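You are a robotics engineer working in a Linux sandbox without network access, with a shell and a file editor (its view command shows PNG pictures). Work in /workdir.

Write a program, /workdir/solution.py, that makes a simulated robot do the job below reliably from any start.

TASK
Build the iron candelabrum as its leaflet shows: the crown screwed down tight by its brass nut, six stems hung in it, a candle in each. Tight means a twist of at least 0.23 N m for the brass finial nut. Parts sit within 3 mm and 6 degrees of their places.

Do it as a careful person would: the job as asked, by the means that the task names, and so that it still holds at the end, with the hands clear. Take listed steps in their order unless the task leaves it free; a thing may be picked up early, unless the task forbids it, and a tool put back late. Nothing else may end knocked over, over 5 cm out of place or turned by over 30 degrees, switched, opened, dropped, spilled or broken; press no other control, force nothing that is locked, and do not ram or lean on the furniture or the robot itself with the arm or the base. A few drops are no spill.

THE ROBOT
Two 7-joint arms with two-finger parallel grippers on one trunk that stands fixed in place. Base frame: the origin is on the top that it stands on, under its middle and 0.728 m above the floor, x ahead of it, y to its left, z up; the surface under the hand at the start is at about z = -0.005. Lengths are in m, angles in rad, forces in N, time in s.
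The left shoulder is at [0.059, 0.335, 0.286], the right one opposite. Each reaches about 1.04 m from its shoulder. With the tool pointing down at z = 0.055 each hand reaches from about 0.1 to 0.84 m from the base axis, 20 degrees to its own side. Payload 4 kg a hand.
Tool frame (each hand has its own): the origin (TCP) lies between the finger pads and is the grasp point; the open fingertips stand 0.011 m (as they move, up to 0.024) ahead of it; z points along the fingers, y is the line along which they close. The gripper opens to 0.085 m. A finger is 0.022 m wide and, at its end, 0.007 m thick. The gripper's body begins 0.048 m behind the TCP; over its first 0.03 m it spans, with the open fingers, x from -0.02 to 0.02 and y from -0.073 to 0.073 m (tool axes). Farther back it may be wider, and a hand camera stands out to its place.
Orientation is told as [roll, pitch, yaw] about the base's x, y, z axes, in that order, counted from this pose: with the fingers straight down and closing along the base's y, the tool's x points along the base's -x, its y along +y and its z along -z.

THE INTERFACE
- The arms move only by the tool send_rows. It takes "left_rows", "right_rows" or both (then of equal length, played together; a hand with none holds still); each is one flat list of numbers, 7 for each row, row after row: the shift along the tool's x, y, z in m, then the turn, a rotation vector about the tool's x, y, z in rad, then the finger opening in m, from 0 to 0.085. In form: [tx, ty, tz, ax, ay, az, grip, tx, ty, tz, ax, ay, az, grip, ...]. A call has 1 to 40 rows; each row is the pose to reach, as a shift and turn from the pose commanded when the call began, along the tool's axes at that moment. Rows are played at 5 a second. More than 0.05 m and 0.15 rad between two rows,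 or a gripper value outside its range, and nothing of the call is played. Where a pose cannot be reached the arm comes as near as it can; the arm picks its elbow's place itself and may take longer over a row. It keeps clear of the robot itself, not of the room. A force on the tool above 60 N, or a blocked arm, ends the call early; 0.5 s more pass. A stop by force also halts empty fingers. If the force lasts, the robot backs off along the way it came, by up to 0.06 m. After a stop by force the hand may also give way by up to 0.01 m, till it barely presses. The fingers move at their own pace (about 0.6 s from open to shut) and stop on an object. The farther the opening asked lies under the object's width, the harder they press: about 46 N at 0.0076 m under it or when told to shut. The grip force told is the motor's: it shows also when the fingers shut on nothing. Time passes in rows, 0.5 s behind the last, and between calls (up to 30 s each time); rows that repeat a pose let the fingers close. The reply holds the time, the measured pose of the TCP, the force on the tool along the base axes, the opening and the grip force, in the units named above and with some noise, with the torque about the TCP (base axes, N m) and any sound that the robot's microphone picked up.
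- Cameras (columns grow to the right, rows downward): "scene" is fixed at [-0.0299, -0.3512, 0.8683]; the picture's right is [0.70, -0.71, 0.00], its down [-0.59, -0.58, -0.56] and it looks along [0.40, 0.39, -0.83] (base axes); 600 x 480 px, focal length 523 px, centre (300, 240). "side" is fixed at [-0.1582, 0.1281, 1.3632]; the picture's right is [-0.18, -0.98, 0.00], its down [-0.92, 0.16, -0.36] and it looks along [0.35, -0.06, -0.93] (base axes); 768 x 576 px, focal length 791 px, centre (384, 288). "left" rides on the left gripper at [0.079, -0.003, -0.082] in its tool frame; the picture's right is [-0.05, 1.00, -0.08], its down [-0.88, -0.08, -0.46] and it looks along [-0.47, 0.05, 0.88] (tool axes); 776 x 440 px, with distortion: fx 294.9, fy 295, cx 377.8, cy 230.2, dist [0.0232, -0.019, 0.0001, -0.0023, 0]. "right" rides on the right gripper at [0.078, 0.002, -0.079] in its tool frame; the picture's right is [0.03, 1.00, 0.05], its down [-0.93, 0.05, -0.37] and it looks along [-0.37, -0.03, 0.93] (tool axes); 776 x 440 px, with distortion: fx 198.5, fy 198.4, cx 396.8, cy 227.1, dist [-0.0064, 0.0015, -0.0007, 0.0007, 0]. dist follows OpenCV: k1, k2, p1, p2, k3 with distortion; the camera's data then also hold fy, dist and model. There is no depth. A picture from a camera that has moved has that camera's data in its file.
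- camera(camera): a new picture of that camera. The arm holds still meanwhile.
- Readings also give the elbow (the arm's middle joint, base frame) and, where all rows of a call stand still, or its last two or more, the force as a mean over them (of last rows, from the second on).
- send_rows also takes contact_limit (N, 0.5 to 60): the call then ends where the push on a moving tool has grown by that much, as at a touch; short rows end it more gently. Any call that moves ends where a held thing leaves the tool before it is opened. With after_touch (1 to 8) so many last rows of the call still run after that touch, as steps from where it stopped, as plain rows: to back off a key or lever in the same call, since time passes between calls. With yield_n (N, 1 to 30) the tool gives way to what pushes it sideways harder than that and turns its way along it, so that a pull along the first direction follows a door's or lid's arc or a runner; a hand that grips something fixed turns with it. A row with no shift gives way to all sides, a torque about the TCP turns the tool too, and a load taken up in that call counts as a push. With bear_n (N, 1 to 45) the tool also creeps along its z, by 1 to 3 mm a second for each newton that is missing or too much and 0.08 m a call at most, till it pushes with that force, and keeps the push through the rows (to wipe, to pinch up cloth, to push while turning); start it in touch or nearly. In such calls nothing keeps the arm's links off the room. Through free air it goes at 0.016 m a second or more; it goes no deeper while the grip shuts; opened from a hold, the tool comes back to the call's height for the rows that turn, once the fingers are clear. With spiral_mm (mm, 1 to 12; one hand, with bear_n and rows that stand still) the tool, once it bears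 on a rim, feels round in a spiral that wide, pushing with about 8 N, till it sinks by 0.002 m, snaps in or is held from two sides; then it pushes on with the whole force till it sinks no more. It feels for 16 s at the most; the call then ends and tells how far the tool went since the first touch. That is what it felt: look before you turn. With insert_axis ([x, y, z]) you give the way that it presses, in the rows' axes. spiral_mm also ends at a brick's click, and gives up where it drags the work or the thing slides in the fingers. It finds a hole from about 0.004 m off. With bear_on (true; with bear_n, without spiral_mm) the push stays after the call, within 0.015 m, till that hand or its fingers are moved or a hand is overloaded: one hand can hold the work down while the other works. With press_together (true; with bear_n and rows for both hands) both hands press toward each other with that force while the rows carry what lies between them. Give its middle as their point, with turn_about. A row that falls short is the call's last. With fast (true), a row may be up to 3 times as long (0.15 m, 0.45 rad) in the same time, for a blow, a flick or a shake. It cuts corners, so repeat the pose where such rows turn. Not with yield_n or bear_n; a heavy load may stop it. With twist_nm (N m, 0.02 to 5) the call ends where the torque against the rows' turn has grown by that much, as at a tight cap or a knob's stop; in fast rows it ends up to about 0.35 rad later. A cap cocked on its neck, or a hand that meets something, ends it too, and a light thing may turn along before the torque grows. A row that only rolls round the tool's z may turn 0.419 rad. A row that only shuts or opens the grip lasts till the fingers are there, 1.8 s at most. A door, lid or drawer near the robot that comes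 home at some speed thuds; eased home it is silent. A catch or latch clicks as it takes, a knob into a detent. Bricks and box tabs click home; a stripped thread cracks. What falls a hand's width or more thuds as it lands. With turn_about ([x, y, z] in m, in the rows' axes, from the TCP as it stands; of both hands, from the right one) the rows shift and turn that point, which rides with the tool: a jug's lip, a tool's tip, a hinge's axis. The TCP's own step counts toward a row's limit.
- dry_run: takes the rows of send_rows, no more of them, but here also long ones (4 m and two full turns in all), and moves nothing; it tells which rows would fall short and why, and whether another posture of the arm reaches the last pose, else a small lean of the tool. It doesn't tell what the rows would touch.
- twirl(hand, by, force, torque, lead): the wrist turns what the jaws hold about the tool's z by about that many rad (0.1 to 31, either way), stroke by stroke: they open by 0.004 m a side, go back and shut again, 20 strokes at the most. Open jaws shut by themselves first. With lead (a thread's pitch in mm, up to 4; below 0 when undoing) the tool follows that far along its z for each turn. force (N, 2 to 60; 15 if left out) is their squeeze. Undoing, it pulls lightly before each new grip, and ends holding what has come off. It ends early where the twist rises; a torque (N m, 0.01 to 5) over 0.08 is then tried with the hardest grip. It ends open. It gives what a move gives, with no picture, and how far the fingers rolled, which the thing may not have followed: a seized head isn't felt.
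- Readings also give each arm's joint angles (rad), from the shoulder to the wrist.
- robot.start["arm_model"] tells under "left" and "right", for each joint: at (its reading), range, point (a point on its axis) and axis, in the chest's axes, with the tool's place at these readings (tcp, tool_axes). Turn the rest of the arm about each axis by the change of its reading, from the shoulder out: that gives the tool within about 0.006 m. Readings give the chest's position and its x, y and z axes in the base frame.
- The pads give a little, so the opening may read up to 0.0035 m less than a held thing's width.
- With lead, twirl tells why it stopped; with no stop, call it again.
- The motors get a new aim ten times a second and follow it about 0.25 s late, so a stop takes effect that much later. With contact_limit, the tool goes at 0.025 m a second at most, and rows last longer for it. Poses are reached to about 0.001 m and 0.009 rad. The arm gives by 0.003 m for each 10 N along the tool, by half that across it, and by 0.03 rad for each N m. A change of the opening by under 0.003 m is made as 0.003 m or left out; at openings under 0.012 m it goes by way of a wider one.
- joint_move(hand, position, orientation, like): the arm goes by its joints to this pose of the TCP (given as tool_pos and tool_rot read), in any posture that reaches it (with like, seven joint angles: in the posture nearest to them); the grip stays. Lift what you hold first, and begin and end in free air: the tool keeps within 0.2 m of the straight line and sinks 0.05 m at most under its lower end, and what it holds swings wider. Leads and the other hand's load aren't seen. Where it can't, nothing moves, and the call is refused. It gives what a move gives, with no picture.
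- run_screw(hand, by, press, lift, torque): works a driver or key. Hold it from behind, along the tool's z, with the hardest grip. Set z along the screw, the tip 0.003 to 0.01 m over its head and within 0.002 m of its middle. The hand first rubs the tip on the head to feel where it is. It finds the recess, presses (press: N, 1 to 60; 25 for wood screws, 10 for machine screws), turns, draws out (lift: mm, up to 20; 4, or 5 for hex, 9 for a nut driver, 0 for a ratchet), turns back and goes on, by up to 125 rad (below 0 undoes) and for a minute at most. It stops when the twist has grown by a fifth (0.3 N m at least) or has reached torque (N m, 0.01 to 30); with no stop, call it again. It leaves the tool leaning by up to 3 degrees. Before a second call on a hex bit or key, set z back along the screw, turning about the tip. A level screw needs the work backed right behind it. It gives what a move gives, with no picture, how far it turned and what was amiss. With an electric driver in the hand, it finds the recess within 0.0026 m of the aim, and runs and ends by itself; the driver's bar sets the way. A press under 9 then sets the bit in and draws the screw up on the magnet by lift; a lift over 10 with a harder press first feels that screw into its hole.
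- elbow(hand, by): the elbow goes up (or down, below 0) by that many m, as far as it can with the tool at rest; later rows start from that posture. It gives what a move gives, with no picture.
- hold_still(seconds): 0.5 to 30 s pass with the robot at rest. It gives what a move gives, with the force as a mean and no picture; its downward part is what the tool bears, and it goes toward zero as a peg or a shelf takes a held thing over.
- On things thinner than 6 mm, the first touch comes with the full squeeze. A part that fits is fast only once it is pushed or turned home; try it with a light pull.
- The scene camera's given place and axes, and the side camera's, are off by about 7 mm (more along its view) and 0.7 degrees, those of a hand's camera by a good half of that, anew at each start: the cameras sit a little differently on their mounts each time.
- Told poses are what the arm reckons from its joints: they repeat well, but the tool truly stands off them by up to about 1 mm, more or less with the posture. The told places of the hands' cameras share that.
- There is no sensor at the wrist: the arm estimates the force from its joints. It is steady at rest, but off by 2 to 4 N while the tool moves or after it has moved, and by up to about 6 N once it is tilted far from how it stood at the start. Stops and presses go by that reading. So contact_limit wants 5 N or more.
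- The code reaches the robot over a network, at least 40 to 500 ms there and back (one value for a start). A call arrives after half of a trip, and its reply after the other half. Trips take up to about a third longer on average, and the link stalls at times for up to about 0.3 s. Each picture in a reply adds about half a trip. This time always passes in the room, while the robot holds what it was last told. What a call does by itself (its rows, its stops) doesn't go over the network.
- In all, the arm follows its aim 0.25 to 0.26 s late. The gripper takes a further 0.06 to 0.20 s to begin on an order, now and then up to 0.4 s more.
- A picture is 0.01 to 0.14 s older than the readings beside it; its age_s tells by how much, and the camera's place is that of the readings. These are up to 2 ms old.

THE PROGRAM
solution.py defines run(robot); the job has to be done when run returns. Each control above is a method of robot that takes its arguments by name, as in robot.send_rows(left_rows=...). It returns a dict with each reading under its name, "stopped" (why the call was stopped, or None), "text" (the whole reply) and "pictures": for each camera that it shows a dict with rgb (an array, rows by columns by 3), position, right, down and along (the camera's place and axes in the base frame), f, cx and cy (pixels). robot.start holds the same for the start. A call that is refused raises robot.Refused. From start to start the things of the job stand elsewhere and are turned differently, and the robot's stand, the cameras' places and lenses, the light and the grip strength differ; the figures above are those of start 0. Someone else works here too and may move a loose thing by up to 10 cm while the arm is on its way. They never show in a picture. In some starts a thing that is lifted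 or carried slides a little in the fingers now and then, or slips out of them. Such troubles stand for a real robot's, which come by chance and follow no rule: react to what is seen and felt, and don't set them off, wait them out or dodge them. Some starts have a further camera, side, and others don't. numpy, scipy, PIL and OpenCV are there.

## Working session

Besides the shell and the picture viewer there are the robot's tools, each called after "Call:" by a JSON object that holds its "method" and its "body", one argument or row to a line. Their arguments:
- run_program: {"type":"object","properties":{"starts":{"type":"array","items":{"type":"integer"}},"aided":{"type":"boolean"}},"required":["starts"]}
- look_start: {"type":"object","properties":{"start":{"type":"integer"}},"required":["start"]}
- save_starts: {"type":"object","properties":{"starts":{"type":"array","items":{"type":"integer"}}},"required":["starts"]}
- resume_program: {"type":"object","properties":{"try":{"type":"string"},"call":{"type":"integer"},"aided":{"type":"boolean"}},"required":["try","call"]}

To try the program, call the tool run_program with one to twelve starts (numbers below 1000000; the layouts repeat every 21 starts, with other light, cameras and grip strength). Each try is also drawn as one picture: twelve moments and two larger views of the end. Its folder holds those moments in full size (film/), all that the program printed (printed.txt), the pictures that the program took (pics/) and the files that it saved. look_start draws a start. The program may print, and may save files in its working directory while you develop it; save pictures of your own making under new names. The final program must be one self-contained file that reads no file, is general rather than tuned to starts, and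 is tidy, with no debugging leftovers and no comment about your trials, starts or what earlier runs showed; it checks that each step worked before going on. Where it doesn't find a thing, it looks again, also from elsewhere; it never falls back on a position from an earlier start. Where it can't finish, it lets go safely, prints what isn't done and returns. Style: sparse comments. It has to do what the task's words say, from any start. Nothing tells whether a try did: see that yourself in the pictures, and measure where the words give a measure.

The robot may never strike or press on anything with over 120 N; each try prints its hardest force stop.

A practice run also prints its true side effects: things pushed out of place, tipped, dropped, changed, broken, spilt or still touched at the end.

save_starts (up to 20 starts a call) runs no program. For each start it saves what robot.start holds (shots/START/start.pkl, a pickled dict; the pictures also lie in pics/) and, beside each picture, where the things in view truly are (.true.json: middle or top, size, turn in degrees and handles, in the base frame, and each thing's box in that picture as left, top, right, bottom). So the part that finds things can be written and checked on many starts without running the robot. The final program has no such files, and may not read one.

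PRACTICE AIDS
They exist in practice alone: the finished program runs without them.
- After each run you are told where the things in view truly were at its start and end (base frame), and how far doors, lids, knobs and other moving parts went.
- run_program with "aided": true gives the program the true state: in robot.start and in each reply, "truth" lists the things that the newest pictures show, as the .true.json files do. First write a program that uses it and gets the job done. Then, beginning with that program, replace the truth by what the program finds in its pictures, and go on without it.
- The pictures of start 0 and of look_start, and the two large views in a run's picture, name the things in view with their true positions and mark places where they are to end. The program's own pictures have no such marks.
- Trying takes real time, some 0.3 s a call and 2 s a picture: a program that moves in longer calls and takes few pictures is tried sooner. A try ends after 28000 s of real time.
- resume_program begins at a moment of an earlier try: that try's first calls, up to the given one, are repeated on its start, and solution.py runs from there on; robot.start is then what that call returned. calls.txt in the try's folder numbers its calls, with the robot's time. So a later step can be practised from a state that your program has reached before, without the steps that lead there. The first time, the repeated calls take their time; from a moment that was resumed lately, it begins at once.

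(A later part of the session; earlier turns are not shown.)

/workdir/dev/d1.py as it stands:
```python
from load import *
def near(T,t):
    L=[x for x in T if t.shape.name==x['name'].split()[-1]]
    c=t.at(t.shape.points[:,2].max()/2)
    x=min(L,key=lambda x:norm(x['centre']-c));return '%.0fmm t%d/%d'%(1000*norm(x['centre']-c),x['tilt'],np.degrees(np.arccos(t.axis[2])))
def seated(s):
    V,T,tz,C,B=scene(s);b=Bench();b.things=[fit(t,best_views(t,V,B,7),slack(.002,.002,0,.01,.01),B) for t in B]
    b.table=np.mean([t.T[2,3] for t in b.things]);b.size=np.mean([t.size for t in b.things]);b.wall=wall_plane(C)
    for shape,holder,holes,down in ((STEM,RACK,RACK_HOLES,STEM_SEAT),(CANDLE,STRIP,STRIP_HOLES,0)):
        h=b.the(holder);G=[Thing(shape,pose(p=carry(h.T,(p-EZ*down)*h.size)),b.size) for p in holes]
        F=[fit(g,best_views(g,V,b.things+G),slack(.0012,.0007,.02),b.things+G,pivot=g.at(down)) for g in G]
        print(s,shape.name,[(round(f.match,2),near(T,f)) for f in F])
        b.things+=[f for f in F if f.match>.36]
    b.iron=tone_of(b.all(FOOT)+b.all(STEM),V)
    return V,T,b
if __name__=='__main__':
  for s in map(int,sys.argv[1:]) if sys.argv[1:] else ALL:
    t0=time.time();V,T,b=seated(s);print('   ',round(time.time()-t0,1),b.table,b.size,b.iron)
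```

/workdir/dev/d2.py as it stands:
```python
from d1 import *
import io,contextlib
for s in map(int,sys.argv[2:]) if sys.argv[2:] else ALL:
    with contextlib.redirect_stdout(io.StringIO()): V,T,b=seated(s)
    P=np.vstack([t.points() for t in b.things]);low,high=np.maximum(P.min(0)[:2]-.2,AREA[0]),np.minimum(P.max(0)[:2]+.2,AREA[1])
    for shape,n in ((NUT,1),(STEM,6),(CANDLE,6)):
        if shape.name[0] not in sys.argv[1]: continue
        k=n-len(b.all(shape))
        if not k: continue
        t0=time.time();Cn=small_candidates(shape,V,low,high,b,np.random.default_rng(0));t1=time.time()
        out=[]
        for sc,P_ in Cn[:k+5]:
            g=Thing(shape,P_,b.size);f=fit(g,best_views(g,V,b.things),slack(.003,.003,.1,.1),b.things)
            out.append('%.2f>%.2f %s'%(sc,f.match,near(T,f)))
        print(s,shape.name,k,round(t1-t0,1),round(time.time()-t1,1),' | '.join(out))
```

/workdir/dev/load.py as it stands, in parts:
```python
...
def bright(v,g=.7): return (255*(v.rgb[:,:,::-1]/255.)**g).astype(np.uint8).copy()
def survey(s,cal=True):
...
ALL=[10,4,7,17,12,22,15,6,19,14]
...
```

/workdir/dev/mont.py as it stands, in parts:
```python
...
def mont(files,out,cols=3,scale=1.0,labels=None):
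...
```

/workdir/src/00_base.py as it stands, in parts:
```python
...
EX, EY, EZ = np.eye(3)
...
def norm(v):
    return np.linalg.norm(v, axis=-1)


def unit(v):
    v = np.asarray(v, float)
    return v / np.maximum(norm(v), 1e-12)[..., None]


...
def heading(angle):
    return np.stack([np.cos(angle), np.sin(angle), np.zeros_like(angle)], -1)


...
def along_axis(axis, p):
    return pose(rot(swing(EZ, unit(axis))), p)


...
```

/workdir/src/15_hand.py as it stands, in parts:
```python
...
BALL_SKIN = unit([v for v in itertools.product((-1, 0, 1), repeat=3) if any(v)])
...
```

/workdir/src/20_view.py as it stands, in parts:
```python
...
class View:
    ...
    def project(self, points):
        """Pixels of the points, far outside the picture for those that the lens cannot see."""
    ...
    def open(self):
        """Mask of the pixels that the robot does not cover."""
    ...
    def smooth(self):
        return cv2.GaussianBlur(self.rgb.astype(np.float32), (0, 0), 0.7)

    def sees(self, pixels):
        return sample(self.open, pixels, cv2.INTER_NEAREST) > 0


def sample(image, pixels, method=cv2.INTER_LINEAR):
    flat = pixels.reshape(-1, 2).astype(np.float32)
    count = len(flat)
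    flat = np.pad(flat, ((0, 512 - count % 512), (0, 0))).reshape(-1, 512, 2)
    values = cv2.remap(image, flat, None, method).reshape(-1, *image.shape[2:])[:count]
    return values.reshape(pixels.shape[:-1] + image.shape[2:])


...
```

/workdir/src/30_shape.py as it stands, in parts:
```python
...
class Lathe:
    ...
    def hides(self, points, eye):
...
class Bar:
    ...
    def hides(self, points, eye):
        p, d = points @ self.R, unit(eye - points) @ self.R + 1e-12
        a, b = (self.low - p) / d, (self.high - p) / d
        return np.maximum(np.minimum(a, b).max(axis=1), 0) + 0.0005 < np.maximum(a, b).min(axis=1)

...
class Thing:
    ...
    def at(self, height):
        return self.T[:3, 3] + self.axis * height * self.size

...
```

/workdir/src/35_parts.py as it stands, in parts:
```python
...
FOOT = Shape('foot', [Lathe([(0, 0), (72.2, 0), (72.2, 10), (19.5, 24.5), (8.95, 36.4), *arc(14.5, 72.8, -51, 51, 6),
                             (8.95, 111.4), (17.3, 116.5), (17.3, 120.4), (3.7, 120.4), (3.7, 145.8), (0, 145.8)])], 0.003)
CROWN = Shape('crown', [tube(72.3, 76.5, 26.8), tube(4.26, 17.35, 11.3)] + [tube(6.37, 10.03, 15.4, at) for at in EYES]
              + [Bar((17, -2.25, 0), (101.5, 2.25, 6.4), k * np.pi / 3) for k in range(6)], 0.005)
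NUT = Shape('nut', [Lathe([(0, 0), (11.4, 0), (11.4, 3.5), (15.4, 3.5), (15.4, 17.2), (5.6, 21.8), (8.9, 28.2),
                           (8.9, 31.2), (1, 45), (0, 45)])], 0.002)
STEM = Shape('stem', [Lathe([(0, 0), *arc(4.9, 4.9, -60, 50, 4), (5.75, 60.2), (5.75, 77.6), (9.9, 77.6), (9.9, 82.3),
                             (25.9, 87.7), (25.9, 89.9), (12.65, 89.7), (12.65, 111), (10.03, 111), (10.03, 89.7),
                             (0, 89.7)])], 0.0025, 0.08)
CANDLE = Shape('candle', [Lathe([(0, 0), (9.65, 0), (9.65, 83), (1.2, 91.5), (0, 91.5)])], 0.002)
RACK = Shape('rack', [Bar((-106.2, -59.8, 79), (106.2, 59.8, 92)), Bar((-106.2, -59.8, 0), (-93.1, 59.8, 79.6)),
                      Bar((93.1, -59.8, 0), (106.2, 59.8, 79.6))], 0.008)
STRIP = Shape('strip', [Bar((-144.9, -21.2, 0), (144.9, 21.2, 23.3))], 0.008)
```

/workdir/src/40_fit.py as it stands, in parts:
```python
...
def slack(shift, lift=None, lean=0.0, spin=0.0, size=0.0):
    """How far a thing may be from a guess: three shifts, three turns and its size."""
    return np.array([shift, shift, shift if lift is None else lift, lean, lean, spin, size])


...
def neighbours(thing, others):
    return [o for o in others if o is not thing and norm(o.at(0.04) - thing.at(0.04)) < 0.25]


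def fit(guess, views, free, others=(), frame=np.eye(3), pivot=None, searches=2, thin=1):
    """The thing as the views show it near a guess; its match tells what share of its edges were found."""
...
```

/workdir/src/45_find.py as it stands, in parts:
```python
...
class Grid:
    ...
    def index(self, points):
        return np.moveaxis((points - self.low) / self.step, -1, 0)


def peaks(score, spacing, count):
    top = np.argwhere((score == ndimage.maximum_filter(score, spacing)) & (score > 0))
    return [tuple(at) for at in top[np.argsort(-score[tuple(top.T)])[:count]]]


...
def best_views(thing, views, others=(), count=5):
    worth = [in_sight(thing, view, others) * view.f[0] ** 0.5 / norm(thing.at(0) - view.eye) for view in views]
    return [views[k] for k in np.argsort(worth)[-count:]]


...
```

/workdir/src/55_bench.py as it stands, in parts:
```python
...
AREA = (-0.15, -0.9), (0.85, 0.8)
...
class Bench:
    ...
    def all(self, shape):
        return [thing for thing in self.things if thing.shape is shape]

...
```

View /workdir/v/a.png

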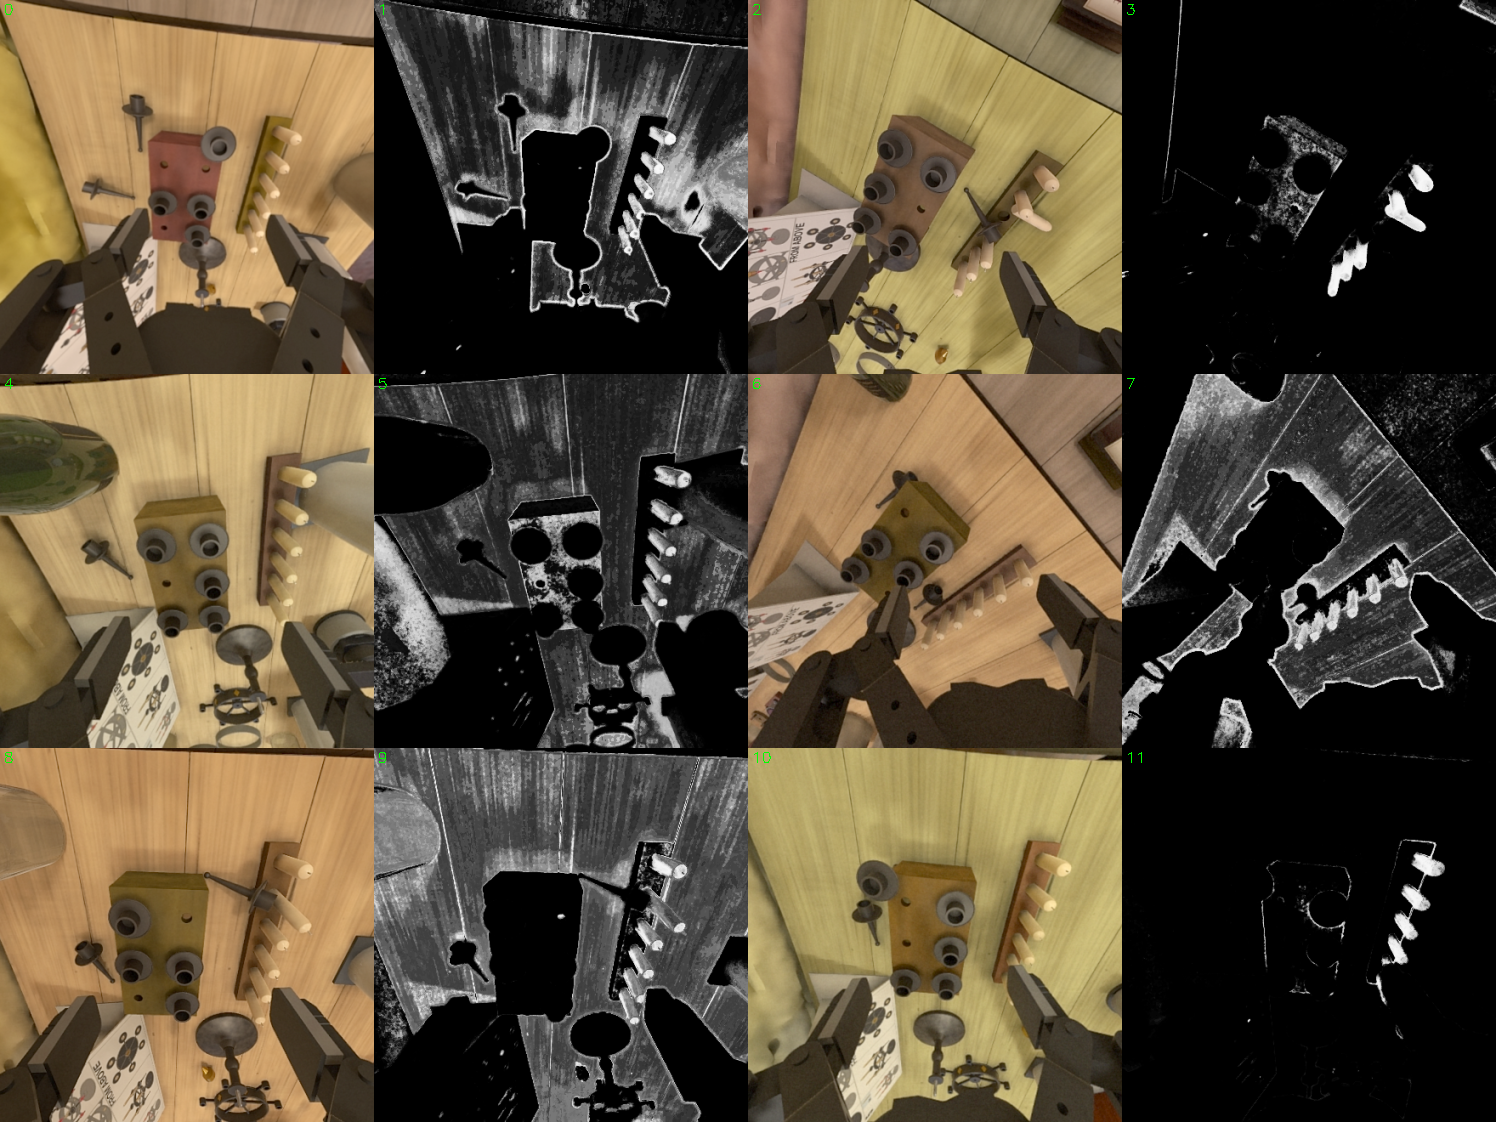

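```bash
cd /workdir && cat > src/47_small.py <<'E'
# ---------------------------------------------------------------- finding the small things

def tones(colours):
    """Brightness, redness and yellowness on a log scale."""
    return np.log(colours + 6) @ np.array([[1 / 3, 1, 0], [1 / 3, -1, 1], [1 / 3, 0, -1]], np.float32)


def tone_of(things, views):
    colours = []
    for thing, view in itertools.product(things, views):
        pixels = view.project(thing.points()[thing.shape.points[:, 2] > thing.shape.showing][::7])
        colours.append(sample(view.rgb, pixels[view.sees(pixels)]))
    return np.median(tones(np.vstack(colours).astype(np.float32)), axis=0)


def likeness(shape, view, iron):
    """How much each pixel looks like the material of this shape, given the tone that iron has in this light."""
    offset, spread = {STEM: ((-0.2, 0, 0), (0.9, 0.13, 0.17)), NUT: ((0.3, 0.25, 1.3), (1.0, 0.2, 0.55)),
                      CANDLE: ((1.2, 0.11, 0.2), (0.7, 0.1, 0.22))}[shape]
    tone = tones(view.smooth())
    like = 1 / (1 + np.sum(((tone - iron - offset) / spread) ** 2, -1) ** 3)
    if shape is CANDLE:
        # Wax may have the colour of the table, but shows as a bright ridge.
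        width = 2 * int(0.011 * view.f[0] / view.eye[2]) + 3
        ridge = cv2.morphologyEx(cv2.blur(tone[..., 0], (3, 3)), cv2.MORPH_TOPHAT, cv2.getStructuringElement(cv2.MORPH_ELLIPSE, (width, width)))
        like *= np.clip(ridge / 0.15 - 0.3, 0, 1)
    return (255 * like).astype(np.uint8)


def nearest_surfaces(view, things, masking):
    """For each third pixel, the distance to the known things; zero on those that look like what is sought."""
    distances = np.full((view.size[1] // 3 + 1, view.size[0] // 3 + 1), 9, np.float32)
    for thing in things:
        points = thing.points()
        cells = (view.project(points) / 3 + 0.5).astype(int)
        inside = ((cells >= 0) & (cells < distances.shape[::-1])).all(axis=1)
        np.minimum.at(distances, tuple(cells[inside, ::-1].T), norm(points[inside] - view.eye) * (thing.shape not in masking))
    closed = cv2.morphologyEx(distances, cv2.MORPH_OPEN, np.ones((3, 3)))
    return closed * cv2.resize(view.open, distances.shape[::-1], interpolation=cv2.INTER_NEAREST)


def hull(shape, grid, views, things, iron):
    """For each point of the grid, whether the views show this shape's material there: from -1 (no) to 1 (yes)."""
    masking = (FOOT, CROWN, STEM) if shape is STEM else (shape,)
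    maps = [(view, likeness(shape, view, iron), nearest_surfaces(view, things, masking)) for view in views[::-1]]
    volume = np.zeros(grid.points.shape[:3], np.float32)
    for level in range(volume.shape[2]):
        points = grid.points[:, :, level].reshape(-1, 3)
        alive, yes, no = np.arange(len(points)), np.full(len(points), 0.5), np.full(len(points), 0.5)
        for view, like, cover in maps:
            pixels, distance = view.project(points[alive]), norm(points[alive] - view.eye)
            weight = (sample(cover, pixels / 3, cv2.INTER_NEAREST) > distance) * np.minimum(0.45 / distance, 1) ** 3
            share = sample(like, pixels) / 255
            yes[alive] += weight * share
            no[alive] += weight * (1 - share)
            alive = alive[no[alive] < 6 * yes[alive]]
        volume[:, :, level] = np.maximum((yes - no) / (yes + no), -0.7).reshape(volume.shape[:2])
    return volume


def rings(*spots):
    return np.vstack([r * heading(np.arange(6 if r else 1) * np.pi / 3 + h) + h * EZ for r, h in spots]) / 1000


# Points inside and around each shape, as rings of (radius, height), and the height of its thickest part.
PROBES = {STEM: (rings(*[(0, h) for h in range(5, 110, 6)], (19, 87), (8, 103)),
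                 rings((16, 15), (16, 45), (34, 88), (0, -12), (10, 123)), 0.092),
          NUT: (rings(*[(0, h) for h in range(4, 40, 5)], (10, 7), (10, 15)), rings((22, 10), (15, 40), (10, -7), (0, 53)), 0.015),
          CANDLE: (rings(*[(0, h) for h in range(8, 80, 5)]), rings((14, 25), (14, 60), (2, -10), (2, 100)), 0.043)}


def likely_poses(volume, grid, seed, probes, size, rng):
    """Poses near a seed at which the volume is high inside the shape and low around it, each with its score."""
    inside, outside, middle = probes
    spots = (np.vstack([inside, outside]) - EZ * middle) * size
    weights = np.r_[np.full(len(inside), 1 / len(inside)), np.full(len(outside), -0.7 / len(outside))]
    centres, axes, each = seed, BALL_SKIN[::2], np.arange(len(BALL_SKIN[::2]))
    for shift, lean in ((0.006, 0.35), (0.005, 0.2), (0.003, 0.1), (0.0015, 0.05)):
        noise = rng.normal(size=(2, 40, len(each), 3)) * (np.arange(40) > 0)[:, None, None]
        centres, axes = centres + shift * noise[0], unit(axes + lean * noise[1])
        across = unit(np.cross(axes, (0.3, 0.5, 0.1)))
        points = centres[..., None, :] + spots @ np.stack([across, np.cross(axes, across), axes], -2)
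        scores = ndimage.map_coordinates(volume, grid.index(points), order=1, cval=-0.3) @ weights
        best = scores.argmax(axis=0), each
        centres, axes, scores = centres[best], axes[best], scores[best]
    distinct = [k for k in each if not ((axes @ axes[k] > 0.9) & (scores > scores[k])).any() and scores[k] > scores.max() - 0.15]
    return [(scores[k], along_axis(axes[k], centres[k] - axes[k] * middle * size)) for k in distinct]


def small_candidates(shape, views, low, high, bench, rng):
    grid = Grid((*low[:2], bench.table), (*high[:2], bench.table + 0.19), 0.004)
    volume = hull(shape, grid, views, bench.things, bench.iron)
    blobs = ndimage.gaussian_filter(volume, 1.2) - 0.7 * ndimage.uniform_filter(volume, 17)
    found = [guess for at in peaks(blobs, 7, 30) for guess in likely_poses(volume, grid, grid.points[at], PROBES[shape], bench.size, rng)]
    return sorted(found, key=lambda candidate: -candidate[0])


E
python dev/d2.py nsc
```

```text
10 nut 1 6.8 0.6 0.60>0.42 3mm t90/89 | 0.58>0.29 15mm t90/67 | 0.58>0.39 3mm t90/95 | 0.57>0.29 14mm t90/99 | 0.56>0.22 11mm t90/61 | 0.56>0.29 15mm t90/98
10 stem 2 8.0 0.9 0.64>0.18 581mm t0/46 | 0.63>0.17 591mm t0/80 | 0.63>0.23 276mm t76/141 | 0.62>0.15 569mm t0/75 | 0.62>0.17 596mm t76/108 | 0.60>0.15 583mm t0/116 | 0.59>0.24 255mm t76/155
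4 nut 1 5.2 0.6 0.62>0.44 2mm t90/92 | 0.59>0.33 7mm t90/40 | 0.59>0.34 3mm t90/60 | 0.56>0.26 17mm t90/61 | 0.54>0.27 11mm t90/69 | 0.53>0.36 13mm t90/140
4 stem 3 6.6 1.0 0.71>0.14 537mm t76/100 | 0.69>0.10 539mm t76/74 | 0.68>0.22 235mm t76/138 | 0.67>0.10 508mm t76/97 | 0.67>0.16 253mm t76/77 | 0.67>0.18 242mm t76/135 | 0.66>0.14 197mm t76/68 | 0.66>0.16 199mm t76/64
7 nut 1 4.5 0.7 0.47>0.43 2mm t90/95 | 0.44>0.27 225mm t90/169 | 0.43>0.19 7mm t90/86 | 0.43>0.28 13mm t90/129 | 0.43>0.30 215mm t90/175 | 0.43>0.24 11mm t90/64
7 stem 1 5.9 0.7 0.69>0.20 462mm t0/150 | 0.69>0.13 431mm t0/96 | 0.68>0.19 453mm t0/148 | 0.67>0.18 460mm t0/119 | 0.65>0.22 142mm t0/90 | 0.64>0.18 449mm t0/67
17 nut 1 3.9 0.6 0.69>0.47 1mm t90/86 | 0.68>0.45 0mm t90/91 | 0.61>0.28 13mm t90/49 | 0.60>0.38 11mm t90/20 | 0.60>0.22 14mm t90/107 | 0.58>0.30 20mm t90/59
17 stem 1 4.3 0.8 0.61>0.57 2mm t61/60 | 0.56>0.19 41mm t61/36 | 0.52>0.20 49mm t61/28 | 0.52>0.21 35mm t61/28 | 0.50>0.14 77mm t61/155 | 0.49>0.18 71mm t61/100
17 candle 2 4.0 0.6 0.41>0.51 2mm t0/179 | 0.40>0.16 180mm t0/87 | 0.40>0.21 245mm t0/94 | 0.40>0.24 155mm t0/88 | 0.40>0.16 188mm t0/89 | 0.40>0.19 235mm t0/90 | 0.39>0.47 3mm t0/179
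12 nut 1 5.2 0.7 0.61>0.48 1mm t90/90 | 0.57>0.34 8mm t90/128 | 0.56>0.26 15mm t90/66 | 0.52>0.39 13mm t90/14 | 0.50>0.22 9mm t90/108 | 0.48>0.21 13mm t90/66
12 stem 2 6.2 0.8 0.65>0.16 222mm t76/118 | 0.64>0.19 192mm t76/138 | 0.64>0.17 212mm t76/60 | 0.63>0.17 490mm t0/68 | 0.63>0.21 210mm t76/142 | 0.63>0.19 498mm t0/113 | 0.63>0.17 172mm t76/64
12 candle 1 5.3 0.6 0.73>0.59 130mm t0/89 | 0.70>0.57 129mm t0/87 | 0.64>0.50 59mm t23/88 | 0.62>0.47 50mm t0/89 | 0.62>0.48 49mm t0/91 | 0.59>0.52 49mm t23/97
22 nut 1 4.7 0.6 0.60>0.50 1mm t90/90 | 0.59>0.32 9mm t90/42 | 0.56>0.28 17mm t90/62 | 0.56>0.23 15mm t90/79 | 0.54>0.28 15mm t90/73 | 0.50>0.28 11mm t90/135
22 stem 2 6.5 0.7 0.70>0.17 445mm t2/92 | 0.67>0.17 442mm t2/121 | 0.65>0.21 134mm t2/43 | 0.64>0.21 145mm t2/67 | 0.64>0.21 134mm t2/44 | 0.62>0.23 108mm t2/28 | 0.62>0.70 1mm t76/75
15 nut 1 4.4 0.5 0.51>0.45 1mm t90/89 | 0.45>0.34 3mm t90/121 | 0.43>0.31 16mm t90/36 | 0.42>0.22 20mm t90/77 | 0.41>0.27 493mm t90/78 | 0.40>0.23 256mm t90/118
15 stem 4 5.0 1.0 0.67>0.18 655mm t76/151 | 0.63>0.21 651mm t76/22 | 0.61>0.13 682mm t76/121 | 0.55>0.15 675mm t76/29 | 0.53>0.17 682mm t76/71 | 0.52>0.16 649mm t76/53 | 0.49>0.12 657mm t76/138 | 0.48>0.12 679mm t76/86 | 0.46>0.58 1mm t76/75
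15 candle 2 4.4 0.4 0.86>0.37 674mm t0/89 | 0.84>0.22 665mm t0/126 | 0.84>0.38 684mm t0/91 | 0.82>0.21 663mm t0/53 | 0.76>0.25 683mm t0/45 | 0.74>0.33 738mm t0/91 | 0.74>0.25 744mm t0/46
6 nut 1 5.3 0.5 0.45>0.26 6mm t90/112 | 0.43>0.25 2mm t90/71 | 0.41>0.36 2mm t90/86 | 0.40>0.25 244mm t90/175 | 0.40>0.22 12mm t90/84 | 0.40>0.22 10mm t90/90
6 stem 2 6.4 0.7 0.60>0.21 475mm t0/150 | 0.58>0.23 478mm t0/157 | 0.57>0.10 490mm t0/113 | 0.57>0.17 479mm t0/58 | 0.55>0.14 450mm t0/104 | 0.53>0.14 485mm t0/105 | 0.52>0.24 461mm t0/76
19 nut 1 5.4 0.6 0.71>0.51 1mm t90/90 | 0.60>0.24 6mm t90/77 | 0.58>0.25 20mm t90/74 | 0.57>0.27 3mm t90/76 | 0.44>0.22 186mm t90/176 | 0.42>0.27 177mm t90/173
19 stem 2 5.0 0.7 0.52>0.67 1mm t76/75 | 0.46>0.59 2mm t76/75 | 0.46>0.59 2mm t76/75 | 0.46>0.21 223mm t0/137 | 0.45>0.20 203mm t0/108 | 0.45>0.23 245mm t0/157 | 0.44>0.19 258mm t0/72
14 nut 1 3.4 0.5 0.64>0.44 1mm t90/89 | 0.57>0.27 9mm t90/69 | 0.56>0.27 2mm t90/83 | 0.54>0.31 10mm t90/26 | 0.54>0.20 10mm t90/78 | 0.52>0.27 12mm t90/109
14 stem 2 4.2 0.7 0.64>0.15 471mm t0/94 | 0.64>0.21 499mm t0/164 | 0.63>0.18 502mm t0/148 | 0.62>0.11 467mm t0/70 | 0.61>0.13 509mm t0/107 | 0.59>0.12 475mm t0/99 | 0.59>0.22 490mm t0/67
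```

```bash
cd /workdir && python - <<'E'
p='/workdir/src/47_small.py';s=open(p).read()
s=s[:s.index('def nearest_surfaces')]+'''class Sight:
    """Where one view shows the material of a shape, apart from the things that are known."""

    def __init__(self, shape, view, things, iron):
        self.view, self.like = view, likeness(shape, view, iron)
        alike = (FOOT, CROWN, STEM) if shape is STEM else (shape,)
        ranges = np.full((view.size[1] // 3 + 1, view.size[0] // 3 + 1), 9, np.float32)
        for thing in things:
            points = thing.points()
            cells = (view.project(points) / 3 + 0.5).astype(int)
            inside = ((cells >= 0) & (cells < ranges.shape[::-1])).all(axis=1)
            np.minimum.at(ranges, tuple(cells[inside, ::-1].T), norm(points[inside] - view.eye) * (thing.shape not in alike))
        self.ranges = (cv2.morphologyEx(ranges, cv2.MORPH_OPEN, np.ones((3, 3)))
                       * cv2.resize(view.open, ranges.shape[::-1], interpolation=cv2.INTER_NEAREST))

    def read(self, points):
        """The likeness at each point, and how well the view sees it."""
        pixels, distance = self.view.project(points), norm(points - self.view.eye)
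        seen = sample(self.ranges, pixels / 3, cv2.INTER_NEAREST) > distance - 0.004
        return sample(self.like, pixels) / 255, seen * np.minimum(0.45 / distance, 1) ** 3


def lumps(sights, grid, count):
    """The places at which the views agree on a small lump of their material."""
    volume = np.zeros(grid.points.shape[:3], np.float32)
    for level in range(volume.shape[2]):
        points = grid.points[:, :, level].reshape(-1, 3)
        alive, yes, weights = np.arange(len(points)), np.zeros(len(points)), np.ones(len(points))
        for sight in sights[::-1]:
            like, weight = sight.read(points[alive])
            yes[alive] += weight * like
            weights[alive] += weight
            alive = alive[weights[alive] < 3.5 + 7 * yes[alive]]
        volume[:, :, level] = (yes / weights).reshape(volume.shape[:2])
    score = ndimage.gaussian_filter(volume, 0.8) ** 2 - ndimage.uniform_filter(volume, (17, 17, 3))
    return [grid.points[at] for at in peaks(score, 7, count)]


def flanks(*spots):
    return [((0.3 * r, h), (r + 4, h)) for r, h in spots]


# Pairs of spots just inside and just outside each shape's outline, as (radius, height) in mm, and the height of its bulk.
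PROBES = {STEM: (flanks(*[(5, h) for h in range(5, 66, 12)], (26, 88), (26, 89), (13, 107)) + [((0, 5), (0, -8)), ((4, 104), (4, 122))], 0.094),
          NUT: (flanks((15, 6), (15, 15), (9, 30)) + [((4, 6), (4, -10)), ((0, 36), (0, 50))], 0.015),
          CANDLE: (flanks(*[(8, h) for h in range(8, 80, 17)]) + 2 * [((2, 10), (2, -8)), ((2, 80), (2, 97))], 0.043)}


def likely_poses(shape, sights, seed, bench, rng):
    """Poses near a seed at which the shape's outline parts its material from the rest, each with its score."""
    pairs, middle = PROBES[shape]
    radii, heights = ((np.array(pairs) / 1000 - (0, middle)) * bench.size).T[..., None]
    profile = (shape.solids[0].profile - (0, middle)) * bench.size
    sights = sorted(sights, key=lambda sight: -sight.read(seed + 0.02 * BALL_SKIN)[1].mean() / norm(seed - sight.view.eye))[:7]
    centres, axes = seed, BALL_SKIN[abs(BALL_SKIN).sum(axis=1).round(1) != 1.4]
    for shift, lean in ((0.006, 0.35), (0.005, 0.2), (0.004, 0.12), (0.002, 0.07), (0.001, 0.04)):
        noise = rng.normal(size=(2, 30, len(axes), 3)) * (np.arange(30) > 0)[:, None, None]
        centres = centres + shift * (noise[0] + 2 * axes * np.sum(axes * noise[0], -1, keepdims=True) * (shape is CANDLE))
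        axes = unit(axes + lean * noise[1])
        hover = centres[..., 2] - bench.table + (axes[..., 2:] * profile[:, 1] - norm(axes[..., None, :2]) * profile[:, 0]).min(axis=-1)
        centres[..., 2] -= hover * (hover < 0.005)
        total, weights = 0, 0.5 * len(pairs)
        for sight in sights:
            aside = unit(np.cross(axes, centres - sight.view.eye))[..., None, None, :] * radii
            like, weight = sight.read(centres[..., None, None, :] + axes[..., None, None, :] * heights + np.stack([aside, -aside]))
            like, weight = like * (weight > 0), weight[..., 0, :].min(axis=0)
            total, weights = total + np.sum(weight * (like[..., 0, :].mean(axis=0) - like[..., 1, :].max(axis=0)), -1), weights + weight.sum(axis=-1)
        scores = total / weights - 0.08 * (hover >= 0.005)
        best = scores.argmax(axis=0), np.arange(scores.shape[1])
        centres, axes, scores = centres[best], axes[best], scores[best]
        keep = [k for k in np.argsort(-scores) if not ((axes @ axes[k] > 0.9) & (scores > scores[k])).any()][:5]
        centres, axes, scores = centres[keep], axes[keep], scores[keep]
    return [Thing(shape, along_axis(axis, centre - axis * middle * bench.size), bench.size, score)
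            for centre, axis, score in zip(centres, axes, scores) if score > 0.7 * scores[0]]


def small_candidates(shape, views, low, high, bench, rng):
    sights = [Sight(shape, view, bench.things, bench.iron) for view in views]
    grid = Grid((*low[:2], bench.table + 0.006), (*high[:2], bench.table + 0.19), 0.006)
    found = [guess for seed in lumps(sights, grid, 20) for guess in likely_poses(shape, sights, seed, bench, rng)]
    return sorted(found, key=lambda guess: -guess.match)


'''
open(p,'w').write(s)
E
sed -i 's/for sc,P_ in Cn\[:k+5\]:/for g in Cn[:k+4]:/; s/g=Thing(shape,P_,b.size);f=fit/sc=g.match;f=fit/' dev/d2.py; python dev/d2.py nsc
```

```text
10 nut 1 2.2 0.5 0.55>0.25 5mm t90/81 | 0.54>0.42 3mm t90/90 | 0.44>0.36 10mm t90/127 | 0.43>0.24 20mm t90/99 | 0.40>0.22 465mm t90/98
10 stem 2 2.7 0.7 0.52>0.20 55mm t76/98 | 0.46>0.16 35mm t76/81 | 0.45>0.23 48mm t0/116 | 0.45>0.58 2mm t76/76 | 0.41>0.18 33mm t76/68 | 0.31>0.18 74mm t0/161
4 nut 1 1.8 0.5 0.60>0.18 390mm t90/131 | 0.59>0.17 430mm t90/142 | 0.59>0.21 388mm t90/73 | 0.57>0.27 540mm t90/128 | 0.56>0.29 291mm t90/75
4 stem 3 2.7 0.8 0.53>0.19 32mm t2/66 | 0.51>0.64 1mm t76/76 | 0.47>0.62 1mm t76/75 | 0.47>0.15 30mm t2/76 | 0.41>0.11 34mm t76/70 | 0.39>0.15 277mm t0/9 | 0.35>0.19 765mm t0/9
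7 nut 1 1.8 0.5 0.56>0.47 1mm t90/91 | 0.48>0.25 9mm t90/100 | 0.42>0.31 11mm t90/106 | 0.41>0.25 7mm t90/53 | 0.40>0.22 3mm t90/78
7 stem 1 2.3 0.5 0.32>0.16 168mm t0/157 | 0.31>0.20 185mm t0/88 | 0.30>0.17 338mm t0/101 | 0.28>0.20 166mm t0/35 | 0.26>0.17 287mm t0/87
17 nut 1 1.5 0.5 0.61>0.22 5mm t90/104 | 0.57>0.46 1mm t90/88 | 0.57>0.32 14mm t90/41 | 0.54>0.23 6mm t90/103 | 0.53>0.22 14mm t90/50
17 stem 1 2.0 0.6 0.43>0.21 36mm t61/59 | 0.38>0.24 52mm t61/45 | 0.37>0.14 60mm t61/53 | 0.31>0.17 64mm t61/106 | 0.27>0.20 519mm t0/7
17 candle 2 1.7 0.5 0.36>0.19 24mm t0/63 | 0.30>0.59 6mm t10/9 | 0.27>0.19 31mm t0/111 | 0.25>0.64 9mm t10/169 | 0.21>0.26 308mm t0/115 | 0.21>0.50 9mm t115/102
12 nut 1 1.7 0.5 0.61>0.47 1mm t90/90 | 0.49>0.21 18mm t90/49 | 0.46>0.26 13mm t90/121 | 0.43>0.21 11mm t90/66 | 0.43>0.17 289mm t90/152
12 stem 2 2.2 0.6 0.55>0.61 3mm t76/76 | 0.36>0.18 63mm t61/60 | 0.33>0.29 16mm t61/49 | 0.31>0.18 58mm t61/49 | 0.28>0.18 368mm t0/82 | 0.28>0.18 32mm t61/82
12 candle 1 2.2 0.4 0.55>0.18 38mm t0/101 | 0.52>0.14 40mm t0/83 | 0.48>0.18 40mm t0/110 | 0.46>0.51 44mm t23/84 | 0.45>0.21 37mm t0/85
22 nut 1 1.8 0.5 0.56>0.31 296mm t90/68 | 0.55>0.41 2mm t90/99 | 0.54>0.24 260mm t90/124 | 0.53>0.19 302mm t90/85 | 0.53>0.23 249mm t90/133
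22 stem 2 2.3 0.5 0.61>0.70 1mm t76/75 | 0.32>0.18 20mm t2/8 | 0.31>0.30 968mm t0/126 | 0.30>0.22 43mm t2/46 | 0.30>0.15 319mm t2/84 | 0.26>0.16 308mm t0/5
15 nut 1 1.7 0.3 0.56>0.44 2mm t90/91 | 0.41>0.28 13mm t90/100 | 0.39>0.28 20mm t90/89 | 0.37>0.06 187mm t90/125 | 0.36>0.17 235mm t90/41
15 stem 4 2.1 0.9 0.45>0.19 675mm t76/149 | 0.44>0.37 10mm t61/54 | 0.42>0.57 1mm t76/75 | 0.41>0.58 1mm t76/75 | 0.35>0.14 679mm t76/104 | 0.34>0.24 23mm t76/54 | 0.33>0.20 62mm t76/108 | 0.31>0.15 66mm t76/94
15 candle 2 2.0 0.3 0.57>0.43 689mm t0/90 | 0.57>0.43 688mm t0/89 | 0.57>0.39 691mm t0/89 | 0.51>0.35 678mm t0/92 | 0.42>0.32 726mm t0/75 | 0.42>0.27 675mm t0/48
6 nut 1 1.8 0.4 0.52>0.23 5mm t90/86 | 0.52>0.24 5mm t90/110 | 0.49>0.35 2mm t90/88 | 0.48>0.22 5mm t90/71 | 0.47>0.22 5mm t90/94
6 stem 2 2.2 0.6 0.49>0.19 31mm t1/64 | 0.44>0.65 1mm t76/76 | 0.28>0.13 382mm t0/29 | 0.28>0.17 364mm t0/81 | 0.24>0.19 317mm t0/67 | 0.22>0.17 482mm t0/64
19 nut 1 1.9 0.5 0.66>0.51 1mm t90/90 | 0.51>0.22 14mm t90/119 | 0.51>0.17 13mm t90/102 | 0.50>0.42 10mm t90/40 | 0.37>0.19 337mm t90/88
19 stem 2 2.3 0.7 0.57>0.67 1mm t76/75 | 0.43>0.59 2mm t76/75 | 0.43>0.15 33mm t76/75 | 0.39>0.25 63mm t76/71 | 0.38>0.16 40mm t76/67 | 0.32>0.22 40mm t76/50
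14 nut 1 1.7 0.4 0.65>0.44 1mm t90/90 | 0.60>0.26 7mm t90/97 | 0.52>0.31 3mm t90/137 | 0.52>0.29 4mm t90/96 | 0.48>0.22 438mm t90/86
14 stem 2 2.1 0.6 0.63>0.68 1mm t76/75 | 0.41>0.67 0mm t76/75 | 0.29>0.21 459mm t0/3 | 0.29>0.20 394mm t0/73 | 0.27>0.21 459mm t0/3 | 0.27>0.23 239mm t0/160
```

```bash
cd /workdir && cat > dev/gt.py <<'E'
from d1 import *
import io,contextlib
SH={k.name:k for k in (FOOT,CROWN,NUT,STEM,CANDLE,RACK,STRIP)}
def ground(s):
    f=f'/workdir/dev/cache/gt{s}.pkl';V,T,tz,C=survey(s)
    if not os.path.exists(f):
        with contextlib.redirect_stdout(io.StringIO()): V,T,b=seated(s)
        G=[]
        for x in T:
            k=SH.get(x['name'].split()[-1])
            if k not in (NUT,STEM,CANDLE): continue
            h=k.points[:,2].max()/2
            if any(norm(t.at(h)-x['centre'])<.005 for t in b.all(k)): continue
            F=[]
            for az in np.arange(24)*np.pi/12:
                a=np.sin(np.radians(x['tilt']))*heading(az)+np.cos(np.radians(x['tilt']))*EZ
                g=Thing(k,along_axis(a,x['centre']-a*h*b.size),b.size);F.append(fit(g,best_views(g,V,b.things),slack(.0015,.0015,.06,.06),b.things,pivot=np.array(x['centre'])))
            G.append(max(F,key=lambda t:t.match))
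        pickle.dump(([[(t.shape.name,t.T,t.size,t.match) for t in L] for L in (b.things,G)],b.table,b.size,b.wall,b.iron),open(f,'wb'))
    b=Bench();LL,b.table,b.size,b.wall,b.iron=pickle.load(open(f,'rb'));b.things,G=[[Thing(SH[x[0]],*x[1:]) for x in L] for L in LL];b.surface=C
    return V,T,b,G
E
mkdir -p dev/cache; cat > dev/d4.py <<'E'
from gt import *
for s in map(int,sys.argv[2:]) if sys.argv[2:] else ALL:
    V,T,b,G=ground(s)
    P=np.vstack([t.points() for t in b.things]);low,high=np.maximum(P.min(0)[:2]-.2,AREA[0]),np.minimum(P.max(0)[:2]+.2,AREA[1])
    for shape in (NUT,STEM,CANDLE):
        L=[g for g in G if g.shape is shape]
        if shape.name[0] not in sys.argv[1] or not L: continue
        t0=time.time();S=[Sight(shape,v,b.things,b.iron) for v in V]
        seeds=np.array(lumps(S,Grid((*low,b.table+.006),(*high,b.table+.19),.006),20));rng=np.random.default_rng(0)
        Cn=sorted([c for sd in seeds for c in likely_poses(shape,S,sd,b,rng)],key=lambda c:-c.match);out=[]
        good=lambda c,g:norm(c.at(.04)-g.at(.04))<.012 and (c.axis@g.axis>.95 or shape is CANDLE and c.axis@g.axis<-.95)
        for g in L:
            d=norm(seeds-g.at(PROBES[shape][1]));r=[(k,round(c.match,2)) for k,c in enumerate(Cn) if good(c,g)]
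            out.append('t%d m%.2f seed#%d %dmm -> %s'%(np.degrees(np.arccos(g.axis[2])),g.match,d.argmin(),1000*d.min(),'#%d %.2f'%r[0] if r else 'MISS'))
        print(s,shape.name,round(time.time()-t0,1),' | '.join(out),'|| false',[float(round(c.match,2)) for c in Cn if not any(norm(c.at(.04)-g.at(.04))<.08 for g in L)][:2])
E
python - <<'E'
p='/workdir/src/47_small.py';s=open(p).read()
s=s.replace("""            like, weight = like * (weight > 0), weight[..., 0, :].min(axis=0)
            total, weights = total + np.sum(weight * (like[..., 0, :].mean(axis=0) - like[..., 1, :].max(axis=0)), -1), weights + weight.sum(axis=-1)
""","""            like, weight = np.where(weight > 0, like, 0.4), weight[..., 0, :].min(axis=0)
            contrast = 2 * like[..., 0, :].mean(axis=0) - 1 - 0.7 * like[..., 1, :].mean(axis=0)
            total, weights = total + np.sum(weight * contrast, -1), weights + weight.sum(axis=-1)
""").replace("if score > 0.7 * scores[0]]","if score > scores[0] - 0.2]")
open(p,'w').write(s)
E
python dev/d4.py nsc
```

```text
10 nut 2.3 t89 m0.42 seed#0 6mm -> MISS || false [0.33, 0.32]
10 stem 2.8 t76 m0.64 seed#0 9mm -> MISS | t75 m0.57 seed#4 9mm -> #20 0.07 || false [0.28, 0.28]
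4 nut 1.7 t90 m0.45 seed#0 6mm -> #34 0.15 || false [0.49, 0.49]
4 stem 2.3 t2 m0.64 seed#5 17mm -> MISS | t75 m0.64 seed#4 11mm -> #5 0.26 | t75 m0.62 seed#6 8mm -> #26 0.12 || false [0.29, 0.28]
7 nut 1.8 t89 m0.47 seed#0 10mm -> #0 0.34 || false [0.23, 0.22]
7 stem 2.1 t75 m0.65 seed#4 16mm -> #10 0.22 || false [0.3, 0.29]
17 nut 1.4 t89 m0.45 seed#0 5mm -> MISS || false [0.13, 0.07]
17 stem 1.9 t60 m0.58 seed#0 19mm -> MISS || false [0.1, 0.02]
17 candle 1.8 t10 m0.64 seed#1 18mm -> #47 -0.20 | t114 m0.72 seed#4 9mm -> MISS || false [0.02, 0.0]
12 nut 1.9 t90 m0.48 seed#0 6mm -> #1 0.33 || false [0.36, 0.3]
12 stem 2.4 t60 m0.61 seed#0 13mm -> MISS | t76 m0.61 seed#3 6mm -> #1 0.18 || false [0.27, 0.11]
12 candle 2.3 t23 m0.62 seed#3 45mm -> MISS || false [0.14, 0.11]
22 nut 1.9 t90 m0.50 seed#0 9mm -> MISS || false [0.45, 0.4]
22 stem 2.6 t1 m0.65 seed#0 14mm -> MISS | t75 m0.71 seed#2 6mm -> #1 0.32 || false [0.3, 0.25]
15 nut 1.7 t89 m0.45 seed#0 10mm -> MISS || false [0.35, 0.32]
15 stem 2.4 t60 m0.56 seed#1 9mm -> #4 0.18 | t75 m0.58 seed#4 6mm -> MISS | t75 m0.57 seed#5 8mm -> #23 -0.09 | t76 m0.46 seed#2 5mm -> #11 0.03 || false [0.55, 0.51]
15 candle 2.5 t15 m0.49 seed#3 29mm -> MISS | t13 m0.53 seed#2 31mm -> #42 -0.11 || false [0.63, 0.6]
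6 nut 2.2 t90 m0.35 seed#0 15mm -> MISS || false [0.33, 0.33]
6 stem 2.3 t76 m0.66 seed#5 10mm -> #14 0.02 | t1 m0.64 seed#0 24mm -> MISS || false [0.21, 0.1]
19 nut 2.0 t90 m0.51 seed#0 9mm -> #1 0.55 || false [0.21, 0.19]
19 stem 2.4 t75 m0.67 seed#0 6mm -> #15 0.09 | t75 m0.59 seed#1 10mm -> MISS || false [0.32, 0.2]
14 nut 1.6 t89 m0.44 seed#0 4mm -> #0 0.45 || false [0.37, 0.33]
14 stem 2.2 t75 m0.67 seed#2 11mm -> MISS | t75 m0.67 seed#0 6mm -> #1 0.16 || false [0.25, 0.14]
```

```bash
cd /workdir && cat > dev/d5.py <<'E'
from gt import *
ims=[]
for s,name,k in ((10,'stem',0),(14,'stem',0),(22,'stem',0),(17,'candle',1),(4,'nut',0)):
    V,T,b,G=ground(s);g=[g for g in G if g.shape.name==name][k]
    for v in best_views(g,V,b.things,4):
        S=Sight(g.shape,v,b.things,b.iron);c=v.project(g.at(.05 if name!='nut' else .02));r=45
        cut=lambda im:cv2.resize(cv2.getRectSubPix(im,(2*r,2*r),tuple(map(float,c.round()))),(180,180),interpolation=cv2.INTER_NEAREST)
        L=cv2.cvtColor(S.like,8);L[cv2.resize(S.ranges,None,fx=3,fy=3,interpolation=0)[1:441,1:777]<norm(g.at(.05)-v.eye)-.02,0]=160
        ims+=[cut(bright(v)),cut(L)]
mont(ims,'v/a.png',8)
E
python dev/d5.py
```

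```text
(no output)
```

View /workdir/v/a.png

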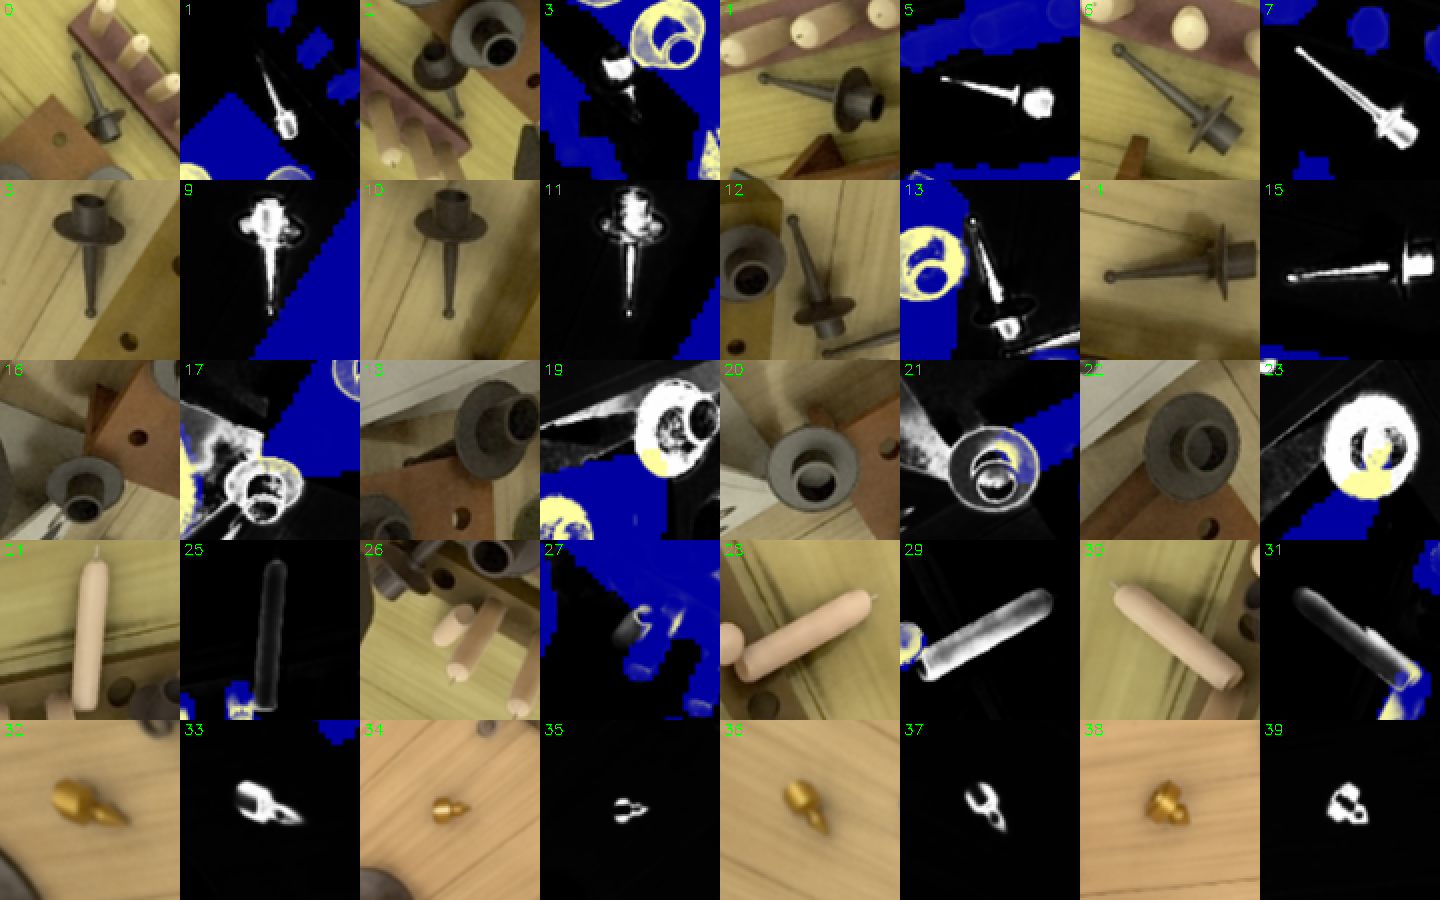

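```bash
cd /workdir && cat > dev/d6.py <<'E'
from gt import *
A={}
for s in ALL:
    V,T,b,G=ground(s);out=[]
    for h in ('left','right'):
        W=[v for v in V if v.name==h];iron=tone_of(b.all(FOOT)+b.all(STEM),W);out.append(iron.round(2))
        for g in G+b.all(CANDLE)[:1]:
            for v in best_views(g,W,b.things,4):
                m=np.zeros(v.open.shape,np.uint8);P=g.points();P=P[~np.any([o.hides(P,v.eye) for o in neighbours(g,b.things+G)]+[np.zeros(len(P),bool)],0)]
                px=v.project(P).round().astype(int);px=px[v.sees(px)];m[px[:,1],px[:,0]]=1
                m=cv2.erode(cv2.morphologyEx(m,cv2.MORPH_CLOSE,np.ones((5,5))),np.ones((2,2)))
                A.setdefault(g.shape.name,[]).append(tones(v.smooth())[m>0]-iron)
    print(s,*out)
for k,x in A.items():
    x=np.vstack(x);print(k,len(x));print(np.percentile(x,[3,16,50,84,97],axis=0).T.round(2));print(np.corrcoef(x.T).round(2))
E
python dev/d6.py
```

```text
10 [3.9  0.11 0.32] [3.88 0.09 0.28]
4 [3.81 0.18 0.3 ] [3.89 0.23 0.24]
7 [3.75 0.17 0.29] [3.84 0.15 0.29]
17 [3.63 0.21 0.2 ] [3.67 0.17 0.21]
12 [3.71 0.21 0.31] [3.7  0.23 0.3 ]
22 [3.75 0.09 0.27] [3.57 0.1  0.27]
15 [3.68 0.14 0.22] [3.6  0.3  0.22]
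6 [3.95 0.15 0.33] [3.81 0.23 0.24]
19 [3.83 0.19 0.34] [3.62 0.22 0.25]
14 [3.65 0.13 0.29] [3.72 0.15 0.29]
stem 132638
[[-1.08 -0.6  -0.16  0.27  0.64]
 [-0.07 -0.03  0.03  0.1   0.18]
 [-0.11 -0.05  0.09  0.27  0.44]]
[[ 1.   -0.56 -0.33]
 [-0.56  1.    0.68]
 [-0.33  0.68  1.  ]]
nut 28062
[[-0.31 -0.05  0.3   0.75  1.14]
 [ 0.03  0.13  0.22  0.3   0.36]
 [ 0.35  0.6   0.93  1.29  1.71]]
[[ 1.   -0.87 -0.73]
 [-0.87  1.    0.75]
 [-0.73  0.75  1.  ]]
candle 49486
[[ 0.16  0.57  0.95  1.38  1.54]
 [-0.02  0.01  0.08  0.15  0.19]
 [ 0.05  0.09  0.19  0.32  0.43]]
[[ 1.   -0.86 -0.77]
 [-0.86  1.    0.76]
 [-0.77  0.76  1.  ]]
```

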